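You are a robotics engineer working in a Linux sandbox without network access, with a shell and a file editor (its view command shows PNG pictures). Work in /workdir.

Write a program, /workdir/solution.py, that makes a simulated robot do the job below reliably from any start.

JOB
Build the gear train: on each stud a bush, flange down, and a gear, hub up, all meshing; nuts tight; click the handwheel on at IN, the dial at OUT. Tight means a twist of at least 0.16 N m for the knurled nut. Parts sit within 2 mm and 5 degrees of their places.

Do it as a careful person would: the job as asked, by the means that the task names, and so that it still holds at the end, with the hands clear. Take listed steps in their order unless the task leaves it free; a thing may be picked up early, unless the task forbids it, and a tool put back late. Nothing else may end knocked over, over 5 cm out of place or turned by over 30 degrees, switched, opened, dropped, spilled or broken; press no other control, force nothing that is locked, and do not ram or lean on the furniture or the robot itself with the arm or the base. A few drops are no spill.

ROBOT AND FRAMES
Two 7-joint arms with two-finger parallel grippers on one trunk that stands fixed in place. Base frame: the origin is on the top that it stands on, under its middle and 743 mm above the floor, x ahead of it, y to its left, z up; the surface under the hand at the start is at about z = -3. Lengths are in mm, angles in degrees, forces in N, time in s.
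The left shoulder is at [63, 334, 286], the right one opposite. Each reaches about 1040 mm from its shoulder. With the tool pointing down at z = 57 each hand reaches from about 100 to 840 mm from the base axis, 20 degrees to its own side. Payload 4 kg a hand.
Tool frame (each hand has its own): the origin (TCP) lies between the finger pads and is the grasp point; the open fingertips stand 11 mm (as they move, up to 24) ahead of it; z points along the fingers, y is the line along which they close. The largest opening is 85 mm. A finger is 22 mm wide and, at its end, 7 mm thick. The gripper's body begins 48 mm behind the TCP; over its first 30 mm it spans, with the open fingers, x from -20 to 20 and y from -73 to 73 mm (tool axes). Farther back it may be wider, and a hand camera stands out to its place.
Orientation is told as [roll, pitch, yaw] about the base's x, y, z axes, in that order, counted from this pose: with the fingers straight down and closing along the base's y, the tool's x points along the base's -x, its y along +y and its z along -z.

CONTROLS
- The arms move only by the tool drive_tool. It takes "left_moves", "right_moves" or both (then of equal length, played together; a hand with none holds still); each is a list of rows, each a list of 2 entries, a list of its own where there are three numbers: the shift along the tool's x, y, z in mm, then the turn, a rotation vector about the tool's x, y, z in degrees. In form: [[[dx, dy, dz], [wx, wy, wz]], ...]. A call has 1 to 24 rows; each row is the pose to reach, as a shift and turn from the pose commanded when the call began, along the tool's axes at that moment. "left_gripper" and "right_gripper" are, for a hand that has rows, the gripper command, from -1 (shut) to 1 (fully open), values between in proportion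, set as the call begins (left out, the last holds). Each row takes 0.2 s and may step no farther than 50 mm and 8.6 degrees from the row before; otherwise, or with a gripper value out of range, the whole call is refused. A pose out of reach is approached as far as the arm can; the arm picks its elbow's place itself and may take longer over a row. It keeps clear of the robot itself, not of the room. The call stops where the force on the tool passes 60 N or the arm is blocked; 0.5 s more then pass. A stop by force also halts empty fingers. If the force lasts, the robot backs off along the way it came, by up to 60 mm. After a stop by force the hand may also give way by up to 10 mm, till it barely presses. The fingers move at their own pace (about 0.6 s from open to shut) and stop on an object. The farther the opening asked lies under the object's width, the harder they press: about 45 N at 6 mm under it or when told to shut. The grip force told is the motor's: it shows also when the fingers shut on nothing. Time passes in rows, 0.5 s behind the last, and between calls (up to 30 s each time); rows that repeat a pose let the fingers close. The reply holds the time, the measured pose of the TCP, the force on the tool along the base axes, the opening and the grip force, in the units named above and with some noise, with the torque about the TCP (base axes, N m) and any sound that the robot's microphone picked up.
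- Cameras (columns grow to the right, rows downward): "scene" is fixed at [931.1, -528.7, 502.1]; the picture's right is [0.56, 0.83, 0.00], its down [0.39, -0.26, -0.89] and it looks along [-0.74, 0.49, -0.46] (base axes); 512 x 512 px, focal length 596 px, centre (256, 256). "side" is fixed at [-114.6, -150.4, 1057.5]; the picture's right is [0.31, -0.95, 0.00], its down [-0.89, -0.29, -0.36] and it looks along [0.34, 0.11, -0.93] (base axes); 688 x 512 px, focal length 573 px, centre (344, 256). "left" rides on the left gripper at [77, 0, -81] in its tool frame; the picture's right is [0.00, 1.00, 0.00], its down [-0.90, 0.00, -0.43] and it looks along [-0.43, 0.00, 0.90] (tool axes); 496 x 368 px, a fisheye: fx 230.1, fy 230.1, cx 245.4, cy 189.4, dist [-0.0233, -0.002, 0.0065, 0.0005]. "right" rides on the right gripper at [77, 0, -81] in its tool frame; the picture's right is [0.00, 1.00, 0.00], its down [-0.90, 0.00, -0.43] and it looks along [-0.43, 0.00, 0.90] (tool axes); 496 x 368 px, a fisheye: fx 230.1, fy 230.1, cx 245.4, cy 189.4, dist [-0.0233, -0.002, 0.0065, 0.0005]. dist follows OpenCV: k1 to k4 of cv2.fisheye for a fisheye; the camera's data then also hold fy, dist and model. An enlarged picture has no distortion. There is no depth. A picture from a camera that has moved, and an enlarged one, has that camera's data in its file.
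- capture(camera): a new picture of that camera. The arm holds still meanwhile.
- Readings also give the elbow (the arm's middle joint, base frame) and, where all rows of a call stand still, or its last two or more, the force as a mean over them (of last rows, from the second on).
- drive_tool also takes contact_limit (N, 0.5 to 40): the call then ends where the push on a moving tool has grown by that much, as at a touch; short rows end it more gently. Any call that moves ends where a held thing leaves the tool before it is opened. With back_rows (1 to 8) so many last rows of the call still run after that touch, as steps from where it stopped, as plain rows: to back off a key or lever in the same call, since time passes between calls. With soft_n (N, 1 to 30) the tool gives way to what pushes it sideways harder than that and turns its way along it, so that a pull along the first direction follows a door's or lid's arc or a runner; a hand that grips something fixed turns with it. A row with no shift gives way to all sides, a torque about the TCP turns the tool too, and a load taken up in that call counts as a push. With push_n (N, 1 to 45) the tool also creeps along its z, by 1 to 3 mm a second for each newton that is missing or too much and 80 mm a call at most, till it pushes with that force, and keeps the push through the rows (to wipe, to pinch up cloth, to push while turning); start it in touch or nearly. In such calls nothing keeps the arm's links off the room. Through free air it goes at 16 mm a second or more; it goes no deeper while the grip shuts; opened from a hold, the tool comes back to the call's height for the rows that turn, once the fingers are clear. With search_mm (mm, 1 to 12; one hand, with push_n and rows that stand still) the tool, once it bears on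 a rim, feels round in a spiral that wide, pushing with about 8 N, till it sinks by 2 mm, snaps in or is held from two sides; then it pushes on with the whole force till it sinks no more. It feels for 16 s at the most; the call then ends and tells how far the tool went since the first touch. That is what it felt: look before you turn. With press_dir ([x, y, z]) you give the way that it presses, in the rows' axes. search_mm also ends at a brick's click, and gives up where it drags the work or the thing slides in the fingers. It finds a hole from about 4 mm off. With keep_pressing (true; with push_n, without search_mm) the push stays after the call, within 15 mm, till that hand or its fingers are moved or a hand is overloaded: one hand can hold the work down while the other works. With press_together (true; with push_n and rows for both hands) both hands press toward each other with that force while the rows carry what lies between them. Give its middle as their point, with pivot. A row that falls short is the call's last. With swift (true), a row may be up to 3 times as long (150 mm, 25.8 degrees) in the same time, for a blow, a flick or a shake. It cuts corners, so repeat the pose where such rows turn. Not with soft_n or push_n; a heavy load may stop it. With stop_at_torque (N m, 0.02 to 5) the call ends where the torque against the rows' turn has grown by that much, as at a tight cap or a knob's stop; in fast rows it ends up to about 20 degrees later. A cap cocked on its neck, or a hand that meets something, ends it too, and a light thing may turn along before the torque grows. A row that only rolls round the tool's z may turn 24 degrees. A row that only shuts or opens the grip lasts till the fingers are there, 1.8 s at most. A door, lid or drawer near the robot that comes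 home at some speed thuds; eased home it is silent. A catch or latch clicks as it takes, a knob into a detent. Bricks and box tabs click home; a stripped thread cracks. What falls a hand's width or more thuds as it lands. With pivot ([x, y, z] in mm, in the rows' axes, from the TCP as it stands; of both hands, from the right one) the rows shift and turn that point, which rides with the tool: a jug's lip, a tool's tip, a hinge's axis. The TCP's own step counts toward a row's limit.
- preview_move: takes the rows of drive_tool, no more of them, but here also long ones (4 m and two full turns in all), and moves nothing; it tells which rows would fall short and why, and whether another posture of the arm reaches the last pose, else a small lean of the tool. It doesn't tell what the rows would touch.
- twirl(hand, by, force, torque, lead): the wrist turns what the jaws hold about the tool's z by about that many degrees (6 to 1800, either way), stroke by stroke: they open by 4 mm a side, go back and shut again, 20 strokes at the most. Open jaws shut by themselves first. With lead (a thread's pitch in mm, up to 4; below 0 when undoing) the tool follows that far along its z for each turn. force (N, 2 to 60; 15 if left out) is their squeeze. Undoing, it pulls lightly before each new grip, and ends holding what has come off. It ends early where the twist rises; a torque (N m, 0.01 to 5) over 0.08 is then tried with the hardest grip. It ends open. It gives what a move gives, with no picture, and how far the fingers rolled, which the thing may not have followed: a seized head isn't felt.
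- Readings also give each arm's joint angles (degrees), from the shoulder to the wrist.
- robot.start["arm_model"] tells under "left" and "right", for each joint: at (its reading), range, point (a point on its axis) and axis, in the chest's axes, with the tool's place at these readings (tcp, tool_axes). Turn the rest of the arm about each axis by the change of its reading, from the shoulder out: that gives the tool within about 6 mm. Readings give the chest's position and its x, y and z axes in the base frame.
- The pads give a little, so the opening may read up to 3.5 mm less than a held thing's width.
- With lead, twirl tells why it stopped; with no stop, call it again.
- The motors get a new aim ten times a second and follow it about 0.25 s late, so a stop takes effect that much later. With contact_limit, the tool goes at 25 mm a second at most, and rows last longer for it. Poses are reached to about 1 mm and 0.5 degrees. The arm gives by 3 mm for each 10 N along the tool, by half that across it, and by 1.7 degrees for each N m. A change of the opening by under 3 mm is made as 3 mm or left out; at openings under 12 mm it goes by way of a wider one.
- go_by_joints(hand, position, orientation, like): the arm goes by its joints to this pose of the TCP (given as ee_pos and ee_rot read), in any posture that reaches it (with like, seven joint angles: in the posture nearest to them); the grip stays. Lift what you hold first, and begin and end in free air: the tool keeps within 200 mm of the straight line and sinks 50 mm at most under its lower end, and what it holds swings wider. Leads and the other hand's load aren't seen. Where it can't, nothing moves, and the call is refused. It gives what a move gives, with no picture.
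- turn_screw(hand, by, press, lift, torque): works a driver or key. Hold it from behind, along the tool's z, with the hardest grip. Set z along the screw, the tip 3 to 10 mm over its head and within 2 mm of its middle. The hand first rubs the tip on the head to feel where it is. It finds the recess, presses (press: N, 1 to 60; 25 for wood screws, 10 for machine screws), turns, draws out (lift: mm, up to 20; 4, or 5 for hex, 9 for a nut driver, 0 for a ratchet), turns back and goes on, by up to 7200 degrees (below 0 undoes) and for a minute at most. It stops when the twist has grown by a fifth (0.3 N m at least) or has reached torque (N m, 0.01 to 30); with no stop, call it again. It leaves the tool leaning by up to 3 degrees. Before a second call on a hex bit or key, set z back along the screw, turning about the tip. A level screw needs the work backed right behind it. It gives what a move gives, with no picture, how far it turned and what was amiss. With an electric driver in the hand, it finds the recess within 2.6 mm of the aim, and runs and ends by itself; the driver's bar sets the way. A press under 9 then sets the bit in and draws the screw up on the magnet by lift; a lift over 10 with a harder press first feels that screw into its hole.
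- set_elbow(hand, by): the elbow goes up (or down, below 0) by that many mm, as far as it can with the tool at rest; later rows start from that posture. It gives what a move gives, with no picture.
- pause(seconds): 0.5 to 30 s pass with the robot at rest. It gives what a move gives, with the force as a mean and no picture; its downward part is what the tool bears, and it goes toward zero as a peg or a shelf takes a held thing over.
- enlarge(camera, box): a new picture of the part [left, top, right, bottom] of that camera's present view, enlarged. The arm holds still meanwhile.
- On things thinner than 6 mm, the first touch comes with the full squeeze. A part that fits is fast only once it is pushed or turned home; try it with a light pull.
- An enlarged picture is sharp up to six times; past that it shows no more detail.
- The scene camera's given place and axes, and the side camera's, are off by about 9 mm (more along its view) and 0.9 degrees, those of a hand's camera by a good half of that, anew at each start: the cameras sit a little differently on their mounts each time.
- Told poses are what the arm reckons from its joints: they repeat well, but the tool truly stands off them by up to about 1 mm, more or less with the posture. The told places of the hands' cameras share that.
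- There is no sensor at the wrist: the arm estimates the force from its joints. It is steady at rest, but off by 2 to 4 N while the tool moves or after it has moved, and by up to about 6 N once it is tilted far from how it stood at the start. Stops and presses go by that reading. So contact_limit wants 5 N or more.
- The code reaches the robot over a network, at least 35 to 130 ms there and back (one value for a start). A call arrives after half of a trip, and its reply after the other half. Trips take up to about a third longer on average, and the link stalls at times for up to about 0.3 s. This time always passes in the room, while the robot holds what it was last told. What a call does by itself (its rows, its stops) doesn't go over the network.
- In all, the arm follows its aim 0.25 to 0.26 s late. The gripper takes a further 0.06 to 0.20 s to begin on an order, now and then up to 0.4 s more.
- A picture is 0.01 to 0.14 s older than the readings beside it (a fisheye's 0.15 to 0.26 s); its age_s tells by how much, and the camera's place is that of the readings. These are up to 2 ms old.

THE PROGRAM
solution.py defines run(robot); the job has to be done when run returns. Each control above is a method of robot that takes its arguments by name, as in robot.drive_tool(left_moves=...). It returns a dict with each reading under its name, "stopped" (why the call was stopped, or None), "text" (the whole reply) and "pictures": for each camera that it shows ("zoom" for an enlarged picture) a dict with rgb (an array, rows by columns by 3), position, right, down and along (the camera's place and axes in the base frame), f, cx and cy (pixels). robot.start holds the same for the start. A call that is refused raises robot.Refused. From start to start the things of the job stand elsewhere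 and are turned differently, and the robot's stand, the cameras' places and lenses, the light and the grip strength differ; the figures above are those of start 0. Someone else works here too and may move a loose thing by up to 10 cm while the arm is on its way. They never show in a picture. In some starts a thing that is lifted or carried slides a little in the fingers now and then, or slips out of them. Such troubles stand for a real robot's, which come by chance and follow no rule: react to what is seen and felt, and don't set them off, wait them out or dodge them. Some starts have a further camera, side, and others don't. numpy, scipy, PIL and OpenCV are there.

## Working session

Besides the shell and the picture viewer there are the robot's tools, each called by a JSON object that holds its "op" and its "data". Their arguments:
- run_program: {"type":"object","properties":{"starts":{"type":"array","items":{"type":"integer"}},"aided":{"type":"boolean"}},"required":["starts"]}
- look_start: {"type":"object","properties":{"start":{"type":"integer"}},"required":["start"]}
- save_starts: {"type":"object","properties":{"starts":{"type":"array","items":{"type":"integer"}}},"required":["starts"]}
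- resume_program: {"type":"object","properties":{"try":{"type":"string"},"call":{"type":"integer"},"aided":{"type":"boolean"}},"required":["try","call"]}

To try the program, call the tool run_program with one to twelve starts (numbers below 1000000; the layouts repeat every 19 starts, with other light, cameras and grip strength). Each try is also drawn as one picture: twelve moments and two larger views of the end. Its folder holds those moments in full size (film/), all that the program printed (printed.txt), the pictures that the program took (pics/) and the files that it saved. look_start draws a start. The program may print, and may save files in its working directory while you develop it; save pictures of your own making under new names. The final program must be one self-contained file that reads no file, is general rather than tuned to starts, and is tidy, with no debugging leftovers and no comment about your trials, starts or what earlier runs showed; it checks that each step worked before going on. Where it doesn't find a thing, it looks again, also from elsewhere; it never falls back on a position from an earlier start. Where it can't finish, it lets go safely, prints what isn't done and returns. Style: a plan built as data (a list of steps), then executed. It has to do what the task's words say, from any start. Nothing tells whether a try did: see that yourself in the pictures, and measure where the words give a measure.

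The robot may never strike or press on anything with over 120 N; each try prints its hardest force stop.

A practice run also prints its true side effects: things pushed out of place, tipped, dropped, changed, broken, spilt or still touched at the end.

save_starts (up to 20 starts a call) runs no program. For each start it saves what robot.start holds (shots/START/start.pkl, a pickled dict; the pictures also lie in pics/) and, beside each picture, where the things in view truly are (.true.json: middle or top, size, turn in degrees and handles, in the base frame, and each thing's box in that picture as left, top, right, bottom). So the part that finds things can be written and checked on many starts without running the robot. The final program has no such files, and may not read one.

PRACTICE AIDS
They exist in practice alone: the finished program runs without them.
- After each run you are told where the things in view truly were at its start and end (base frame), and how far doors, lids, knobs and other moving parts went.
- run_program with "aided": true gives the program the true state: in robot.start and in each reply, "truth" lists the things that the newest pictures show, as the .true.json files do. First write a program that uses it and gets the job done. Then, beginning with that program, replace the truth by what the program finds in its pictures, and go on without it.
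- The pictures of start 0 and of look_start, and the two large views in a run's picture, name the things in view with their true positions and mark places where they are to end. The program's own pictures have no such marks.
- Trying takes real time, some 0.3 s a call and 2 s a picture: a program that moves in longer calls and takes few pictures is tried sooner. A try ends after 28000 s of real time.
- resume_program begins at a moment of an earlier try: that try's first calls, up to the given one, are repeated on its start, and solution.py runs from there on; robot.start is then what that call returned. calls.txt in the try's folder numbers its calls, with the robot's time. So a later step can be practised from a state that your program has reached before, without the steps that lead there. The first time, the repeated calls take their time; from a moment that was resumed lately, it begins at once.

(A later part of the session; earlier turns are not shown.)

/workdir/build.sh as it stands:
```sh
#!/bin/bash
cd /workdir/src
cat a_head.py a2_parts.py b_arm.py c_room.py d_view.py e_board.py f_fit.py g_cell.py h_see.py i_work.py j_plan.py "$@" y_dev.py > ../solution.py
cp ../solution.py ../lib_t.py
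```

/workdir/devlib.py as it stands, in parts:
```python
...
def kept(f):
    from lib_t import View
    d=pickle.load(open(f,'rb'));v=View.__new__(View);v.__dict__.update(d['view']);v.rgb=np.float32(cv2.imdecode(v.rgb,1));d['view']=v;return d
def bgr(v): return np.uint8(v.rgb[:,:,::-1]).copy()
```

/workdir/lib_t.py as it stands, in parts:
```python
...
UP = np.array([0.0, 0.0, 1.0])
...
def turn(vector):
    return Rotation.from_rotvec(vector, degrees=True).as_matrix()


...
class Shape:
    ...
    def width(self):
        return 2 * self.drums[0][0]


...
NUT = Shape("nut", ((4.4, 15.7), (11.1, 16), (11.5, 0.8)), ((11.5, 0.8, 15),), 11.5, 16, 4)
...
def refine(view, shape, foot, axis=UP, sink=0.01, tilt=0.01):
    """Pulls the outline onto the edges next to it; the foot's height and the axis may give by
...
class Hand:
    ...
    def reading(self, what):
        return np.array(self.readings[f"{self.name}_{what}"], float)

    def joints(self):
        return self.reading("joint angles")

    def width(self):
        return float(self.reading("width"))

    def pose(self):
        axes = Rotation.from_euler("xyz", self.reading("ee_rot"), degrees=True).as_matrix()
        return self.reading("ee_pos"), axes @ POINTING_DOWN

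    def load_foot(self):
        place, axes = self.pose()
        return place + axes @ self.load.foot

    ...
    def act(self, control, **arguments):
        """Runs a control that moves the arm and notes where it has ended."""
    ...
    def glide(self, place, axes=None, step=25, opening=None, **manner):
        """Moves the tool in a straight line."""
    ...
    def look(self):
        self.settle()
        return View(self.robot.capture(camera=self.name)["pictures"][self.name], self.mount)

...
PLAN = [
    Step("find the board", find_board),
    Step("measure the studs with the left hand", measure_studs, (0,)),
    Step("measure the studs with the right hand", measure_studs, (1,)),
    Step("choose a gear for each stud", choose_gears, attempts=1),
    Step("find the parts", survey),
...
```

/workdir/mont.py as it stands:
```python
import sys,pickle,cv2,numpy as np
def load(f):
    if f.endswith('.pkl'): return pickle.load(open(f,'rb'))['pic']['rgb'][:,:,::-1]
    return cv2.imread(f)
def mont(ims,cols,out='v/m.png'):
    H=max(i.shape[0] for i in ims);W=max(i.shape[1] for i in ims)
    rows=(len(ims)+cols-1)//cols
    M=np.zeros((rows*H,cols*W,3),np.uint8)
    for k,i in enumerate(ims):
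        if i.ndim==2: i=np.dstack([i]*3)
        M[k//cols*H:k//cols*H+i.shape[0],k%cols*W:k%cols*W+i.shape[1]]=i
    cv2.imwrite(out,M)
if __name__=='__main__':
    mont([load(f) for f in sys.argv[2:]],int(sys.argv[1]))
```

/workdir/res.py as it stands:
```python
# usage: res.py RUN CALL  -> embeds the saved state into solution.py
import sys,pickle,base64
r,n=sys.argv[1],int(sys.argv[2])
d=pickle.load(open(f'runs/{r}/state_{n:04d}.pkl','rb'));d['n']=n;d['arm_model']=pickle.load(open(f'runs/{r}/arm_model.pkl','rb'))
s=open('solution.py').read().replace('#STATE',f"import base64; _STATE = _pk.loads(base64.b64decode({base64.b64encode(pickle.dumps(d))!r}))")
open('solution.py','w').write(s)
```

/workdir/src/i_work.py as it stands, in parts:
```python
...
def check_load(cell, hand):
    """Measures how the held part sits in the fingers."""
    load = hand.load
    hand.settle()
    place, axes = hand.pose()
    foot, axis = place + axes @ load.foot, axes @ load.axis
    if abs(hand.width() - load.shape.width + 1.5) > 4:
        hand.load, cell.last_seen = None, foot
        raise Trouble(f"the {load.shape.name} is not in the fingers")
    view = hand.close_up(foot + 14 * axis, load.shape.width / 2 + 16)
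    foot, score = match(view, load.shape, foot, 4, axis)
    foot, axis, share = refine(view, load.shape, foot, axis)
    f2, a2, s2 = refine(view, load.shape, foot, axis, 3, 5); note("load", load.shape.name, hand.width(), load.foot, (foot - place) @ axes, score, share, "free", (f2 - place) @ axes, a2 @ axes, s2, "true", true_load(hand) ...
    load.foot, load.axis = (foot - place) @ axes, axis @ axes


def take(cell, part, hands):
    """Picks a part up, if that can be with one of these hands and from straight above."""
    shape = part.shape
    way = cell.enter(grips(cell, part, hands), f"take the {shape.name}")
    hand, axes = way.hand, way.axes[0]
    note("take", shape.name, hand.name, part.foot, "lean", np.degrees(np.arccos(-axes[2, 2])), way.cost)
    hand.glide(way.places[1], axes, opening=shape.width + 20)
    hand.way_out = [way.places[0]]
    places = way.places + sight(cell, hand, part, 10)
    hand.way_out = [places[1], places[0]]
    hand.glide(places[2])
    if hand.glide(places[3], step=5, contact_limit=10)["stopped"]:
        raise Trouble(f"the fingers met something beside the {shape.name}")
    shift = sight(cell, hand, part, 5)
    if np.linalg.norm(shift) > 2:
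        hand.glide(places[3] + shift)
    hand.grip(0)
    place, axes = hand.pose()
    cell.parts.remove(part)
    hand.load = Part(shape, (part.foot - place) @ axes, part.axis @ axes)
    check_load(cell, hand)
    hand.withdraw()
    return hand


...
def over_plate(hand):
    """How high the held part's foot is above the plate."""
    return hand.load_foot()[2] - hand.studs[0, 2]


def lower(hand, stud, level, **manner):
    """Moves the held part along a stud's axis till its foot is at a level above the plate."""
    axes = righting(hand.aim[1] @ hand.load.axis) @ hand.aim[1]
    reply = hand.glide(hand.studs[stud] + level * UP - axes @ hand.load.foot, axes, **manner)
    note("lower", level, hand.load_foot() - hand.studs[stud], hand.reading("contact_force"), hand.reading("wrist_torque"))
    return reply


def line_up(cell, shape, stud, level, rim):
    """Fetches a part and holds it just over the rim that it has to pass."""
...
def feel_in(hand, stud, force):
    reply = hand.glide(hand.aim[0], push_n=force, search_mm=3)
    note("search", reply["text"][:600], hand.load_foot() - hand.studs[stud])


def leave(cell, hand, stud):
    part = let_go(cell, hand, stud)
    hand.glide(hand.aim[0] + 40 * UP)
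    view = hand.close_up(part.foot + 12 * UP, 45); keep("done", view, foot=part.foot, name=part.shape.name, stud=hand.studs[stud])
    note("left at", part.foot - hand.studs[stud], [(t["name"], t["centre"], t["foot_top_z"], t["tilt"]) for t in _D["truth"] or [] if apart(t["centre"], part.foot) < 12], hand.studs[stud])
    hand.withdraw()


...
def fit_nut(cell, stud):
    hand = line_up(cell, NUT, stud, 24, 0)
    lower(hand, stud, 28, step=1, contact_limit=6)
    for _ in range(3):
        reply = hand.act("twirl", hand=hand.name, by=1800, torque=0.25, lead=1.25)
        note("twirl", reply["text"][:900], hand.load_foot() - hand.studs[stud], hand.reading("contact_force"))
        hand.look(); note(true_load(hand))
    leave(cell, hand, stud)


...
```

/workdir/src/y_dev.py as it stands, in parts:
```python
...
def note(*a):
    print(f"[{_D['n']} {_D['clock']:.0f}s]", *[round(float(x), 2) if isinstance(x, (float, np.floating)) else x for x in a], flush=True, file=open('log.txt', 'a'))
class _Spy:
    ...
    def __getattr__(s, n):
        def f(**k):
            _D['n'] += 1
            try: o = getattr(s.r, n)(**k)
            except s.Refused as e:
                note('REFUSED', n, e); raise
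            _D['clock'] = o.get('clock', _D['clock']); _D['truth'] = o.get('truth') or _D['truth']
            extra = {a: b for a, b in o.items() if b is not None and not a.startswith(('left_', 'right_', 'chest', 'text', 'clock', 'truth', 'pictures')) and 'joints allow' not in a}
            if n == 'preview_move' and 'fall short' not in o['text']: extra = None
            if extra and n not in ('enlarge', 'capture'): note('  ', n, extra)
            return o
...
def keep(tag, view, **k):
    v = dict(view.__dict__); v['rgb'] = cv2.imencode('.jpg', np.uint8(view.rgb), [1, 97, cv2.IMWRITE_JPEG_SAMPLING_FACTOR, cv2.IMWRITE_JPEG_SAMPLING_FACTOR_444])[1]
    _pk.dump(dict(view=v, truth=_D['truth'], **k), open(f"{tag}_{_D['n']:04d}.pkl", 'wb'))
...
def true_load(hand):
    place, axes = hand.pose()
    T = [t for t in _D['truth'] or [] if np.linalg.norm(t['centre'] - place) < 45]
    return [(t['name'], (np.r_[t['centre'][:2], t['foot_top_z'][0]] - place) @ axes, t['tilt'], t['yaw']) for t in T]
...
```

```bash
cd /workdir && grep -v "recognise" runs/008_start10/log.txt | grep '^\[\|\] *$' | grep -v '^left_\|^right_[ecwgm]\|sight\|search clock' | sed "s/, 'stopped in row.*//; s/; the commanded pose.*got\"//; s/the force on the tool changed by as much as was asked/TOUCH/; s/array//g" | cut -c1-420 | awk '/^\[401 /{f=1} f' | head -130
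```

```text
[401 440s]    drive_tool {'stopped': "stopped in row 4 (left hand): TOUCH
[401 440s] lower 2 [ 0.65 -1.37 23.88] [-1.8  0.5  0.4] [-0.26 -0.21 -0.23]
[402 447s]    drive_tool {'stopped': 'stopped in row 1 (left hand): it sank and bears again, or is held from two sides; the commanded pose is now the measured one', 'the left tool went since the first touch': [-1.8, -0.1, -0.4]
right_joint angles: [133.1, 25.1, -2.9, 89 [-0.28 -1.81 23.36]
[403 449s]    drive_tool {'stopped': "stopped in row 4 (left hand): TOUCH
[403 449s] lower 2 [-0.27 -1.81 23.36] [-1.5  2.7  0.2] [-0.49 -0.43 -0.09]
[404 457s]    drive_tool {'stopped': 'stopped in row 1 (left hand): it sank and bears again, or is held from two sides; the commanded pose is now the measured one', 'the left tool went since the first touch': [-0.1, 0.9, -0.5]
right_joint angles: [133.1, 25.1, -2.9, 8 [-0.28 -1.27 22.82]
[405 458s]    drive_tool {'stopped': "stopped in row 4 (left hand): TOUCH
[405 458s] lower 2 [-0.08 -1.47 22.62] [-0.6  0.3  0.9] [-0.18 -0.24 -0.07]
[406 465s]    drive_tool {'stopped': 'stopped in row 1 (left hand): it sank and bears again, or is held from two sides; the commanded pose is now the measured one', 'the left tool went since the first touch': [0.1, -1.5, -0.2]
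right_joint angles: [133.1, 25.1, -2.9, 8 [ 0.33 -2.26 22.25]
[410 468s] left at [ 0.33 -2.26 22.25] [('smallest train gear', [411.0, 229.0, 44.0], [31.0, 57.0], 6), ('gear bush', [411.0, 229.0, 30.0], [18.0, 42.0], 0)] [411.49 229.44  15.3 ]
[411 470s] ===== gear on stud 2
[415 478s] take large gear left [  66.55 -180.59   -6.6 ] lean 0.0 41.99
[425 487s] load large gear 23.1 [-0.23 -0.05 34.91] [-0.33 -0.03 34.91] 0.69 0.73 free [-1.01  0.   35.8 ] [-0.  0. -1.] 0.82 true [('large train gear', ([ 0.65,  0.28, 34.3 ]), 0, -88.0)]
[432 496s] lower 48.6 [ 0.34 -0.3  47.89] [-1.2  1.8 -1.9] [-0.52 -0.32 -0.04]
[434 497s] load large gear 23.1 [-0.33 -0.03 34.91] [-0.64 -0.23 34.92] 0.74 0.84 free [-1.45 -0.16 35.77] [ 0.01 -0.   -1.  ] 0.88 true [('large train gear', ([ 0.85, -0.14, 34.5 ]), 0, 2.0)]
[435 498s] lower 41.6 [-0.24 -0.16 40.88] [-0.4  0.8 -3.5] [-0.31 -0.11 -0.1 ]
[436 501s]    drive_tool {'stopped': "stopped in row 13 (left hand): TOUCH
[436 501s] lower 2 [ 0.9  -0.22 22.68] [-3.2  0.5 -2.4] [-0.18 -0.65 -0.16]
[437 513s]    drive_tool {'stopped': 'stopped in row 1 (left hand): it sank and bears again, or is held from two sides; the commanded pose is now the measured one', 'the left tool went since the first touch': [0.2, 1.8, -2.6]
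right_joint angles: [143.4, -25.0, -2.2 [ 0.57  0.82 19.88]
[438 515s]    drive_tool {'stopped': "stopped in row 3 (left hand): TOUCH
[438 515s] lower 2 [ 0.87  0.92 19.88] [-0.2  1.8 -1.8] [-0.43 -0.09  0.01]
[439 521s]    drive_tool {'stopped': 'stopped in row 1 (left hand): it sank and bears again, or is held from two sides; the commanded pose is now the measured one', 'the left tool went since the first touch': [-1.4, -1.7, -0.2]
right_joint angles: [143.4, -25.0,  [ 0.15 -0.44 19.49]
[440 522s]    drive_tool {'stopped': "stopped in row 4 (left hand): TOUCH
[440 522s] lower 2 [ 0.39 -0.58 19.09] [-0.5  1.6 -1.3] [-0.38 -0.19 -0.06]
[441 531s]    drive_tool {'stopped': 'stopped in row 1 (left hand): it sank and bears again, or is held from two sides; the commanded pose is now the measured one', 'the left tool went since the first touch': [0.0, 2.0, -0.7]
right_joint angles: [143.4, -25.0, -2. [ 0.6   0.96 18.6 ]
[442 532s]    drive_tool {'stopped': "stopped in row 4 (left hand): TOUCH
[442 532s] lower 2 [ 0.73  1.04 18.29] [-1.4  2.1 -2. ] [-0.5  -0.43 -0.16]
[443 539s]    drive_tool {'stopped': 'stopped in row 1 (left hand): it sank and bears again, or is held from two sides; the commanded pose is now the measured one', 'the left tool went since the first touch': [-0.6, -1.6, -0.1]
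right_joint angles: [143.4, -25.0, -2.2 [ 0.19 -0.14 18.1 ]
[447 542s] left at [ 0.19 -0.14 18.1 ] [('gear bush', [401.0, 186.0, 30.0], [18.0, 42.0], 0), ('large train gear', [400.0, 185.0, 44.0], [33.0, 55.0], 1)] [401.51 186.11  15.3 ]
[448 543s] ===== gear on stud 3
[450 546s] take small gear left [363.82 418.57  -6.6 ] lean 0.0 50.4
[460 556s] load small gear 23.9 [-0.17  0.57 35.01] [-0.14  0.03 35.02] 0.83 0.81 free [-1.14  0.07 36.12] [ 0. -0. -1.] 0.87 true [('small train gear', ([ 0.24,  0.62, 34.4 ]), 0, 176.0)]
[466 565s] lower 48.6 [ 0.2  -0.74 48.37] [-0.6  0.6 -1.2] [-0.36 -0.26 -0.12]
[468 566s] load small gear 23.9 [-0.14  0.03 35.02] [-0.92  0.2  35.03] 0.76 0.88 free [-1.84  0.37 35.95] [ 0.01 -0.01 -1.  ] 0.9 true [('small train gear', ([ 0.15,  0.94, 34.7 ]), 0, 116.0)]
[469 567s] lower 41.6 [-0.11  0.   42.37] [-0.8  1.7 -1.2] [-0.43 -0.36 -0.08]
[470 571s]    drive_tool {'stopped': "stopped in row 14 (left hand): TOUCH
[470 571s] lower 2 [ 0.49 -0.1  20.47] [-1.6  1.2 -0.1] [-0.27 -0.19  0.05]
[471 581s]    drive_tool {'stopped': 'stopped in row 1 (left hand): it sank and bears again, or is held from two sides; the commanded pose is now the measured one', 'the left tool went since the first touch': [0.1, 1.6, -2.3]
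right_joint angles: [143.3, -25.0, -2.2 [ 0.53  1.04 18.16]
[472 583s]    drive_tool {'stopped': "stopped in row 4 (left hand): TOUCH
[472 583s] lower 2 [ 0.63  1.04 18.06] [-0.6  1.5 -0.9] [-0.46 -0.34 -0.25]
[473 590s]    drive_tool {'stopped': 'stopped in row 1 (left hand): it sank and bears again, or is held from two sides; the commanded pose is now the measured one', 'the left tool went since the first touch': [-1.1, -1.9, -0.7]
right_joint angles: [143.3, -25.0, -2.2, [ 0.33 -0.5  17.28]
[474 591s]    drive_tool {'stopped': "stopped in row 4 (left hand): TOUCH
[474 591s] lower 2 [ 0.29 -0.5  17.18] [-0.2  1.1 -0.5] [-0.25 -0.16  0.02]
[475 600s]    drive_tool {'stopped': 'stopped in row 1 (left hand): it sank and bears again, or is held from two sides; the commanded pose is now the measured one', 'the left tool went since the first touch': [-0.4, 1.9, -0.7]
right_joint angles: [143.3, -25.0, -2.2 [ 0.25  0.75 16.59]
[476 601s]    drive_tool {'stopped': "stopped in row 4 (left hand): TOUCH
[476 601s] lower 2 [ 0.28  0.87 16.38] [-1.2  1.7 -0.7] [-0.36 -0.3  -0.15]
[477 609s]    drive_tool {'stopped': 'stopped in row 1 (left hand): it sank and bears again, or is held from two sides; the commanded pose is now the measured one', 'the left tool went since the first touch': [-0.3, -1.4, -1.0]
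right_joint angles: [143.3, -25.0, -2. [ 0.29 -0.55 15.49]
[481 612s] left at [ 0.29 -0.55 15.49] [('small train gear', [356.0, 167.0, 42.0], [30.0, 53.0], 2), ('gear bush', [356.0, 168.0, 30.0], [18.0, 42.0], 0)] [356.51 168.    15.3 ]
[482 613s] ===== gear on stud 4
[484 618s] take largest gear left [634.54 524.28  -6.6 ] lean 0.0 43.13
[494 626s] load largest gear 23.7 [-0.38  0.08 34.71] [-0.58 -0.09 34.71] 0.69 0.75 free [-1.26 -0.2  35.44] [ 0.    0.01 -1.  ] 0.76 true [('largest train gear', ([ 0.63,  0.04, 34.1 ]), 0, 4.0)]
[501 636s] lower 48.6 [ 0.66 -0.12 48.78] [-1.1  1.7 -2.4] [-0.4  -0.31 -0.08]
[503 637s] load largest gear 23.1 [-0.58 -0.09 34.71] [-0.41 -0.13 34.72] 0.72 0.8 free [-1.48  0.09 35.85] [ 0.   -0.01 -1.  ] 0.88 true [('largest train gear', ([-0.06,  0.37, 34.1 ]), 0, -44.0)]
[504 638s] lower 41.6 [ 0.43 -0.43 41.88] [-0.6  0.8 -2.5] [-0.26 -0.18 -0.11]
[505 642s]    drive_tool {'stopped': "stopped in row 13 (left hand): TOUCH
[505 642s] lower 2 [ 0.83 -0.53 22.58] [-1.9  1.7 -3.1] [-0.49 -0.42 -0.15]
[506 649s]    drive_tool {'stopped': 'stopped in row 1 (left hand): it sank and bears again, or is held from two sides; the commanded pose is now the measured one', 'the left tool went since the first touch': [-0.3, 1.1, -0.3]
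right_joint angles: [143.2, -25.0, -2 [ 0.64 -0.4  22.28]
[507 651s]    drive_tool {'stopped': "stopped in row 4 (left hand): TOUCH
[507 651s] lower 2 [ 0.74 -0.4  22.28] [-2.   0.6 -2.2] [-0.3  -0.32 -0.01]
[508 658s]    drive_tool {'stopped': 'stopped in row 1 (left hand): it sank and bears again, or is held from two sides; the commanded pose is now the measured one', 'the left tool went since the first touch': [-0.5, -1.1, -0.2]
right_joint angles: [143.2, -25.0, -2.3 [ 0.56 -0.79 22.28]
[509 659s]    drive_tool {'stopped': "stopped in row 4 (left hand): TOUCH
[509 659s] lower 2 [ 0.56 -0.79 22.08] [-0.9  2.3 -3.3] [-0.31 -0.23  0.  ]
[510 668s]    drive_tool {'stopped': 'stopped in row 1 (left hand): it sank and bears again, or is held from two sides; the commanded pose is now the measured one', 'the left tool went since the first touch': [-0.6, 2.5, -0.3]
right_joint angles: [143.2, -25.0, -2. [ 0.38  0.82 21.6 ]
[511 669s]    drive_tool {'stopped': "stopped in row 4 (left hand): TOUCH
[511 669s] lower 2 [ 0.41  0.91 21.39] [-0.1  2.2 -1.9] [-0.59 -0.24  0.18]
[512 677s]    drive_tool {'stopped': 'stopped in row 1 (left hand): it sank and bears again, or is held from two sides; the commanded pose is now the measured one', 'the left tool went since the first touch': [-1.2, -1.9, -0.8]
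right_joint angles: [143.1, -25.0, -2.3 [-0.24 -0.78 20.5 ]
[516 680s] left at [-0.24 -0.78 20.5 ] [('gear bush', [349.0, 116.0, 30.0], [18.0, 42.0], 0), ('largest train gear', [348.0, 115.0, 47.0], [36.0, 57.0], 0)] [349.21 115.97  15.3 ]
[517 682s] ===== gear on stud 5
[522 697s] take medium gear right [221.42 251.29  -6.6 ] lean 0.0 45.75
[532 706s] load medium gear 23.1 [ 0.96  0.2  34.3 ] [-0.13 -0.62 34.29] 0.8 0.69 free [ 1.78 -0.97 32.32] [-0.02  0.01 -1.  ] 0.7 true [('medium train gear', ([ 1.42, -0.24, 33.1 ]), 0, -32.0)]
[538 713s] lower 36 [-0.81 -0.65 35.6 ] [-1.  -0.6 -1.4] [ 0.04  0.04 -0.08]
[540 714s] load medium gear 23.1 [-0.13 -0.62 34.29] [ 3.46 -0.42 34.31] 0.72 0.43 free [-0.57 -0.62 38.65] [ 0.05  0.   -1.  ] 0.71 true [('medium train gear', ([ 1.34, -0.38, 40.1 ]), 1, -31.0)]
[541 715s] lower 29 [ 0.25  0.46 30.41] [0.  0.7 0.9] [ 0.05 -0.12  0.09]
[542 717s]    drive_tool {'stopped': "stopped in row 6 (right hand): TOUCH
[542 717s] lower 2 [ 0.45  0.54 26.42] [ 0.6  0.4 -0.3] [0.03 0.14 0.01]
[543 726s]    drive_tool {'stopped': 'stopped in row 1 (right hand): it sank and bears again, or is held from two sides; the commanded pose is now the measured one', 'the right tool went since the first touch': [-0.1, 1.6, -1.0]
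right_joint angles: [61.4, 39.4, 0.7, 96.8, 0. [ 0.22  1.04 25.01]
[544 727s]    drive_tool {'stopped': "stopped in row 4 (right hand): TOUCH
[544 727s] lower 2 [ 0.24  0.97 24.91] [ 0.3 -0.8 -1.6] [ 0.06  0.17 -0.01]
[545 740s]    drive_tool {'stopped': 'stopped in row 1 (right hand): it sank and bears again, or is held from two sides; the commanded pose is now the measured one', 'the right tool went since the first touch': [-0.5, 0.4, -1.4]
right_joint angles: [62.4, 39.5, 1.5, 96.9, [ 0.11  1.32 23.74]
[546 742s]    drive_tool {'stopped': "stopped in row 4 (right hand): TOUCH
[546 742s] lower 2 [-0.05  1.26 23.73] [ 0.  -1.1 -0.3] [ 0.13  0.03 -0.32]
[547 752s]    drive_tool {'stopped': 'stopped in row 1 (right hand): it sank and bears again, or is held from two sides; the commanded pose is now the measured one', 'the right tool went since the first touch': [1.2, -1.5, -0.4]
right_joint angles: [60.7, 39.0, 0.4, 98.1 [ 0.99  0.7  23.42]
[548 753s]    drive_tool {'stopped': "stopped in row 4 (right hand): TOUCH
[548 753s] lower 2 [ 0.73  0.59 23.31] [-0.5 -1.5 -1.2] [ 0.13 -0.07  0.01]
[549 764s]    drive_tool {'stopped': 'stopped in row 1 (right hand): it sank and bears again, or is held from two sides; the commanded pose is now the measured one', 'the right tool went since the first touch': [1.0, 0.8, -0.7]
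right_joint angles: [60.6, 39.7, 0.3, 96.7 [ 1.33  0.69 22.47]
[553 767s] left at [ 1.33  0.69 22.47] [('gear bush', [300.0, 88.0, 30.0], [18.0, 42.0], 0), ('medium train gear', [300.0, 88.0, 43.0], [31.0, 55.0], 2)] [300.01  87.42  15.4 ]
[554 768s] ===== nut tight on stud 2
[556 771s] take nut right [204.42 183.72  -6.6 ] lean nan 38.95
[566 781s] load nut 22.9 [-0.61 -0.22 27.  ] [-0.62 -0.53 26.99] 0.79 0.72 free [-0.95 -0.5  27.05] [ 0.01  0.   -1.  ] 0.68 true [('knurled nut', ([ 0.46, -0.16, 26.4 ]), 0, 115.0)]
[571 788s] lower 48.6 [-0.2 -0.2 48.6] [ 0.  -1.2 -1.2] [ 0.1   0.02 -0.15]
[573 789s] load nut 22.9 [-0.62 -0.53 26.99] [-0.35 -0.28 26.99] 0.74 0.6 free [-0.27 -0.36 26.28] [ 0.02  0.   -1.  ] 0.66 true [('knurled nut', ([ 0.9 ,  0.79, 27.  ]), 0, 144.0)]
[574 790s] lower 41.6 [ 0.23  0.07 41.41] [-0.7 -0.7 -1.6] [-0.19 -0.03 -0.14]
[575 792s]    drive_tool {'stopped': "stopped in row 8 (right hand): TOUCH
[575 792s] lower 28 [-0.07  0.17 39.01] [-0.7 -1.6 -0.8] [ 0.17  0.07 -0.08]
[576 854s]    twirl {'fingers rolled': 910.0, 'strokes': 6}
[576 854s] twirl clock: 853.5
right_joint angles: [71.1, 56.5, 33.0, 64.0, -29.5, 67.3, -169.6]
chest position: [0.1, 0.0, 285.9]
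chest axes: [[1.0, 0.0, 0.0], [0.0, 1.0, 0.0], [0.0, 0.0, 1.0]]
strokes: 6 [ 0.33  1.5  39.21] [-0.4 -1.2 -1.4]
[578 855s] [('large train gear', ([ 1.9 , -2.55, 48.7 ]), 1, -1.0), ('knurled nut', ([ 0.38, -1.25, 27.7 ]), 1, -53.0)]
[579 925s]    twirl {'fingers rolled': 890.0, 'strokes': 6}
[579 925s] twirl clock: 924.6
right_joint angles: [70.1, 55.5, 30.2, 65.1, -26.8, 65.6, -160.6]
chest position: [0.1, 0.0, 285.9]
chest axes: [[1.0, 0.0, 0.0], [0.0, 1.0, 0.0], [0.0, 0.0, 1.0]]
strokes: 6 [ 2.2  -1.68 38.71] [ 0.  -1.2 -0.9]
[581 926s] [('large train gear', ([ 1.09,  2.08, 48.08]), 0, -1.0), ('knurled nut', ([-0.54, -0.62, 27.11]), 0, 134.0)]
[582 995s]    twirl {'fingers rolled': 900.0, 'strokes': 6}
[582 995s] twirl clock: 995.0
right_joint angles: [70.5, 55.8, 30.8, 65.0, -27.0, 65.9, -161.2]
```

```bash
cd /workdir && cat > t_show.py <<'E'
from devlib import *
import glob,sys
size=int(sys.argv[2]) if len(sys.argv)>2 else 250
fs=sorted(glob.glob(sys.argv[1]))
if len(sys.argv)>4: fs=eval('fs['+sys.argv[4]+']')
ims=[]
for f in fs:
    im=bgr(kept(f)['view']);im=cv2.resize(im,(size,size*im.shape[0]//im.shape[1]),interpolation=cv2.INTER_AREA)
    cv2.putText(im,f.split('_')[-1][:-4],(3,14),0,.5,(0,255,255),1);ims.append(im)
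mont(ims,int(sys.argv[3]) if len(sys.argv)>3 else 6)
E
python t_show.py 'runs/008_start10/load*' 240 8
```

```text
(no output)
```

View /workdir/v/m.png

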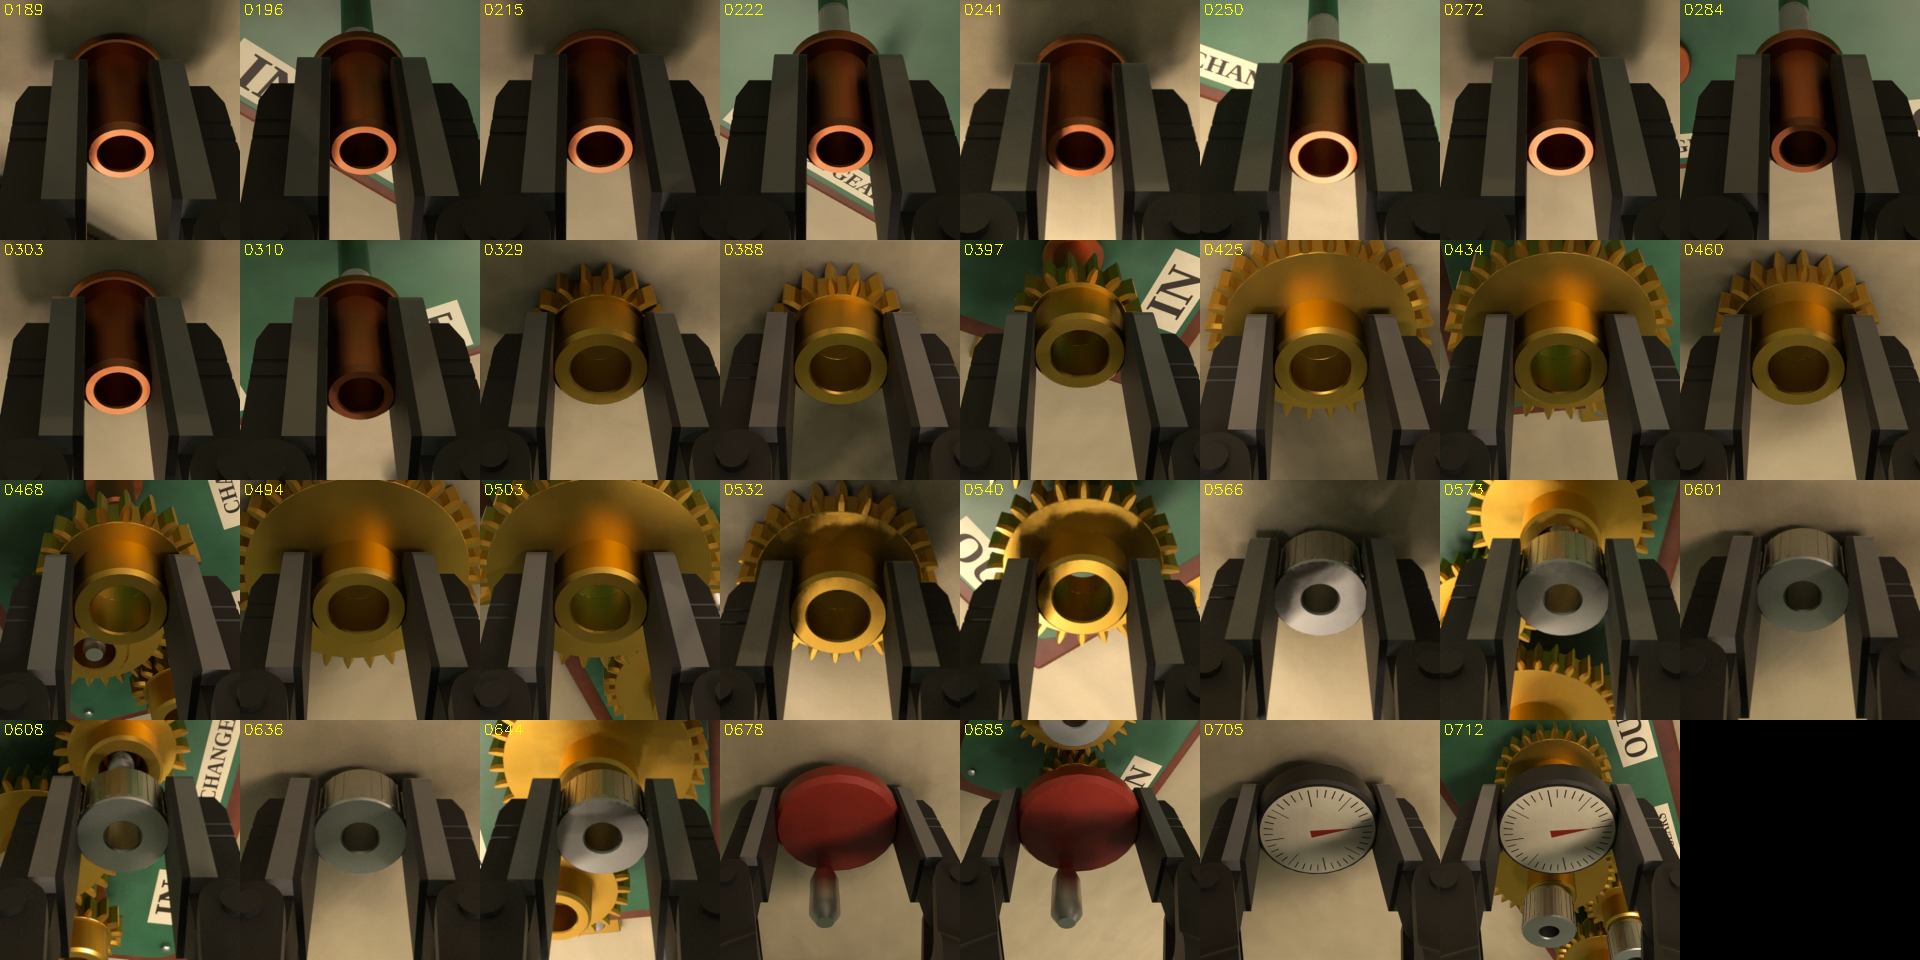

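```bash
cd /workdir && grep -v "recognise" runs/008_start10/log.txt | awk '/^\[670 /{f=1} /^\[68[0-9] /{f=1} f' | grep -v '^left_[ewgj]\|^right_[ewgj]\|sight' | sed "s/; the commanded pose.*got\"//; s/the force on the tool changed by as much as was asked/TOUCH/; s/array//g" | cut -c1-620 ; sed -n 576,577p runs/008_start10/calls.txt | cut -c1-400; ls runs/008_start10 | grep -v pkl; python - <<'E'
from devlib import *
ims=[]
for n in (434,468,532,540):
    im=bgr(kept(f'runs/008_start10/load_{n:04d}.pkl')['view']); ims.append(cv2.resize(np.uint8(255*(im[140:380,130:370]/255)**.6),(400,400),interpolation=cv2.INTER_CUBIC))
import glob
for f in sorted(glob.glob('runs/008_start10/done*'))[4:]:
    ims.append(cv2.resize(bgr(kept(f)['view']),(400,400)))
mont(ims[:4]+[ims[k] for k in (4,5,6,9,10,11,13,14)],4)
E
```

```text
[683 1517s] lower 36 [-0.39  0.14 36.07] [ 0.4  3.2 -1.9] [-0.45 -0.23 -0.07]
[685 1518s] load handwheel 49.7 [-0.09 -0.4  25.23] [-0.02 -0.19 25.23] 0.63 0.58 free [-0.87 -0.21 25.84] [ 0.02  0.   -1.  ] 0.62 true [('smallest train gear', ([ 0.53, -0.35, 44.6 ]), 4, 62.0), ('handwheel', ([-0.18,  0.88, 24.6 ]), 1, 59.0)]
[686 1520s] lower 29 [ 0.77 -0.34 33.57] [-1.8  2.   9.3] [-0.28 -0.32 -0.07]
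[687 1521s]    drive_tool {'stopped': "stopped in row 5 (left hand): TOUCH}
[687 1521s] lower 10 [ 0.7  -0.57 33.47] [-2.2  2.1  1.6] [-0.49 -0.61 -0.15]
[688 1534s]    drive_tool {'stopped': 'stopped in row 1 (left hand): it sank and bears again, or is held from two sides; the commanded pose is now the measured one', 'the left tool went since the first touch': [-0.1, 0.3, -34.1], 'heard': 'snap', 'stopped in row 1 (left hand)': 'it sank and bears again, or is held from two sides; the commanded pose is now the measured one'}
[688 1534s] search clock: 1534.2
left_contact_force: [-1.6, 1.1, 3.1]
left_mean force: [-2.42, 1.43, 14.55]
right_contact_force: [-0.6, -1.6, -0.5]
right_mean force: [-0.92, -1.35, -0.7]
[692 1538s] left at [ 0.29 -0.7  -1.23] [('smallest train gear', [411.0, 229.0, 31.0], [21.0, 42.0], 0), ('gear bush', [411.0, 229.0, 30.0], [18.0, 42.0], 0), ('handwheel', [411.0, 229.0, 57.0], [36.0, 79.0], 0)] [411.49 229.44  15.3 ]
[693 1540s] ===== dial on at OUT
[695 1544s] take dial left [ 296.47 -111.     -6.6 ] lean 0.0 41.3
[705 1553s] load dial 43.2 [-0.28 -0.14 26.01] [-0.4  -0.08 26.01] 0.75 0.75 free [-0.32 -0.06 25.94] [-0.  0. -1.] 0.73 true [('dial', ([ 0.51,  0.48, 25.4 ]), 0, 41.0)]
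[710 1559s] lower 36 [-0.37  0.02 35.49] [-1.9  1.4 -1.6] [-0.37 -0.58  0.1 ]
[712 1560s] load dial 43.2 [-0.4  -0.08 26.01] [-0.06 -0.11 26.01] 0.77 0.67 free [-0.29 -0.1  26.21] [ 0.  0. -1.] 0.67 true [('medium train gear', ([-0.41,  0.03, 45.2 ]), 1, -30.0), ('dial', ([ 0.46,  0.56, 26.2 ]), 0, 41.0)]
[713 1562s] lower 29 [-0.04 -0.67 33.09] [-4.2  2.8 10.8] [-0.24 -0.4   0.05]
[714 1565s]    drive_tool {'stopped': "stopped in row 13 (left hand): TOUCH}
[714 1565s] lower 10 [ 0.46 -0.47 21.59] [-0.1 -0.1  1.1] [-0.13 -0.22 -0.06]
[715 1574s]    drive_tool {'stopped': 'stopped in row 1 (left hand): it sank and bears again, or is held from two sides; the commanded pose is now the measured one', 'the left tool went since the first touch': [-0.7, 0.1, -1.9], 'heard': 'snap', 'stopped in row 1 (left hand)': 'it sank and bears again, or is held from two sides; the commanded pose is now the measured one'}
[715 1574s] search clock: 1573.7
left_contact_force: [-2.1, 2.3, -1.4]
left_mean force: [-0.62, 1.86, 10.27]
right_contact_force: [-0.6, -1.4, -0.5]
right_mean force: [-0.6, -1.4, -0.48]
[719 1577s] left at [ 0.11  0.02 19.39] [('gear bush', [299.0, 88.0, 30.0], [18.0, 42.0], 0), ('medium train gear', [300.0, 88.0, 31.0], [21.0, 42.0], 0), ('dial', [300.0, 88.0, 46.0], [36.0, 56.0], 0)] [300.33  87.84  15.3 ]
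[720 1578s] real time 1677.91
576 853.5 s twirl
577 854.6 s pause
calls.txt
film
film.png
log.txt
pics
printed.txt
solution.py
```

View /workdir/v/m.png

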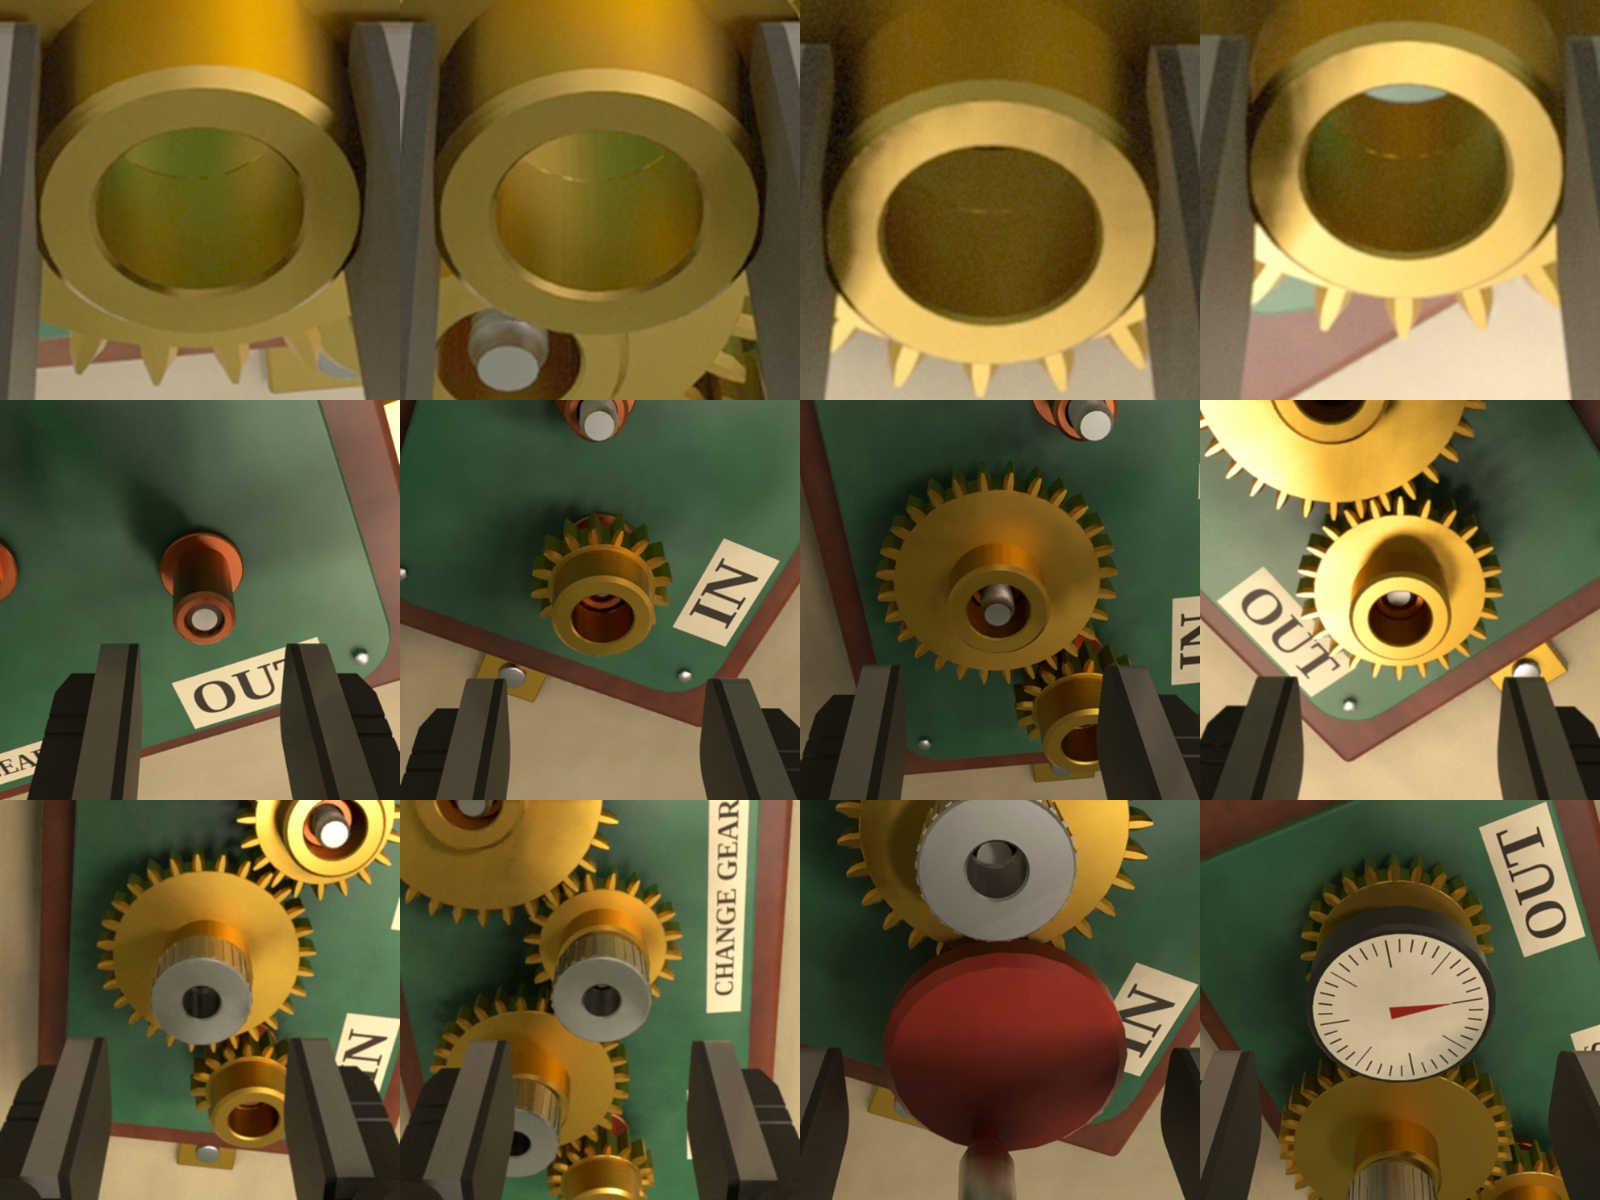

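```bash
cd /workdir && python - <<'E'
p='src/y_dev.py';s=open(p).read()
s=s.replace("'text', 'clock', 'truth', 'pictures'))","'text', 'clock', 'truth', 'pictures', 'stopped in'))")
s=s.replace("note('  ', n, extra)","note('  ', n, str(extra).replace('the force on the tool changed by as much as was asked', 'TOUCH').replace(\"; the commanded pose now lies on the row's line, as far along as the tool got\", '').replace('; the commanded pose is now the measured one', ' (M)'))")
open(p,'w').write(s)
p='src/i_work.py';s=open(p).read()
s=s.replace('np.degrees(np.arccos(-axes[2, 2]))','np.degrees(np.arcsin(axes[2, 0]))').replace('reply["text"][:600], ','').replace('reply["text"][:900], ','')
s=s.replace('''    load.foot, load.axis = (foot - place) @ axes, axis @ axes''','''    if s2 > share + 0.15:
        foot = refine(view, load.shape, f2, axis, 3)[0]
    load.foot, load.axis = (foot - place) @ axes, axis @ axes''')
open(p,'w').write(s)
E
cat > src/x_exp3.py <<'E'
def steps(hand, total, step=3, limit=44):
    for _ in range(total):
        r = hand.glide(hand.aim[0] - step * UP, step=3); aim = hand.aim
        hand.aim = hand.keep = (hand.keep[0] - step * UP, hand.keep[1])
        f = hand.reading('contact_force')
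        note('step', hand.load_foot() - hand.studs[hand.k], f, hand.width())
        if r['stopped'] or f[2] > limit or r.get('heard'): break
    hand.look(); note(true_load(hand))
    hand.glide(hand.pose()[0])
def fit_gear(cell, stud):
    hand = line_up(cell, cell.train[stud], stud, 5, 0)
    lower(hand, stud, 2, step=2, contact_limit=10)
    if over_plate(hand) > 25: feel_in(hand, stud, 10)
    hand.k = stud
    for _ in range(3):
        hand.keep = hand.aim; steps(hand, 12)
        if over_plate(hand) < 7: break
        hand.glide(hand.aim[0] + 3 * UP)
        hand.glide(hand.aim[0], turn(UP * 150 / hand.load.shape.teeth) @ hand.aim[1])
    leave(cell, hand, stud)
def fit_nut(cell, stud):
    hand = line_up(cell, NUT, stud, 26, 0)
    lower(hand, stud, 28, step=1, contact_limit=6)
    for _ in range(5):
        reply = hand.act("twirl", hand=hand.name, by=1800 if stud > 1 else 720, torque=0.25, lead=1.25)
        note("twirl", reply["text"].split("chest axes")[1][50:], hand.load_foot() - hand.studs[stud], hand.reading("contact_force"), hand.width(), hand.joints())
        hand.look(); note(true_load(hand))
        if reply['stopped']: break
    leave(cell, hand, stud)
def click_on(cell, shape, stud):
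    hand = line_up(cell, shape, stud, 20, 0)
    lower(hand, stud, 16, step=1.5, contact_limit=10)
    hand.k = stud; hand.keep = hand.aim; steps(hand, 10, 2)
    leave(cell, hand, stud)
for s in PLAN: s.action = globals()[s.action.__name__]
E
./build.sh x_exp3.py && python res.py 008_start10 317
```

```text
(no output)
```

{"op": "resume_program", "data": {"try": "008_start10", "call": 317, "aided": true}}

```text
start 10: the program ran to its end; ended at 1566 s after 650 calls; force stops 0; side effects: none; picture: runs/009_start10/film.png
truly, at the start (base frame, mm): gear bush middle [541.0, 364.0, 6.0], turned 74.0 degrees; smallest train gear middle [244.0, -157.0, 4.0], turned -9.0 degrees; gear bush middle [558.0, 118.0, 6.0], turned 56.0 degrees; large train gear middle [62.0, -179.0, 4.0], turned -88.0 degrees; gear bush middle [544.0, 302.0, 6.0], turned -119.0 degrees; small train gear middle [367.0, 417.0, 4.0], turned 176.0 degrees; gear bush middle [135.0, 95.0, 6.0], turned 48.0 degrees; largest train gear middle [634.0, 523.0, 4.0], turned 4.0 degrees; gear bush middle [495.0, 146.0, 6.0], turned 23.0 degrees; medium train gear middle [222.0, 252.0, 4.0], turned -32.0 degrees; knurled nut middle [405.0, -76.0, 2.0], turned -168.0 degrees; knurled nut middle [387.0, -122.0, 2.0], turned -10.0 degrees; knurled nut middle [204.0, 185.0, 2.0], turned 115.0 degrees; handwheel middle [621.0, 82.0, 15.0], turned 29.0 degrees; dial middle [293.0, -111.0, 4.0], turned 41.0 degrees
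truly, at the end (base frame, mm): gear bush middle [299.0, 88.0, 30.0], turned 26.0 degrees; smallest train gear middle [411.0, 229.0, 31.0], turned 59.0 degrees; gear bush middle [401.0, 186.0, 30.0], turned 61.0 degrees; large train gear middle [401.0, 186.0, 31.0], turned -9.0 degrees; gear bush middle [349.0, 116.0, 30.0], turned -159.0 degrees; small train gear middle [356.0, 168.0, 31.0], turned 74.0 degrees; gear bush middle [356.0, 168.0, 30.0], turned 31.0 degrees; largest train gear middle [349.0, 116.0, 31.0], turned -66.0 degrees; gear bush middle [411.0, 229.0, 30.0], turned 23.0 degrees; medium train gear middle [300.0, 88.0, 31.0], turned -3.0 degrees; knurled nut middle [356.0, 168.0, 50.0], turned -103.0 degrees; knurled nut middle [349.0, 116.0, 50.0], turned -179.0 degrees; knurled nut middle [401.0, 186.0, 50.0], turned -52.0 degrees; handwheel middle [411.0, 229.0, 57.0], turned 29.0 degrees; dial middle [300.0, 88.0, 46.0], turned 56.0 degrees
gear on stud 1: the smallest gear is not in the fingers
gear on stud 2: the large gear is not in the fingers
The gear train is built.
```

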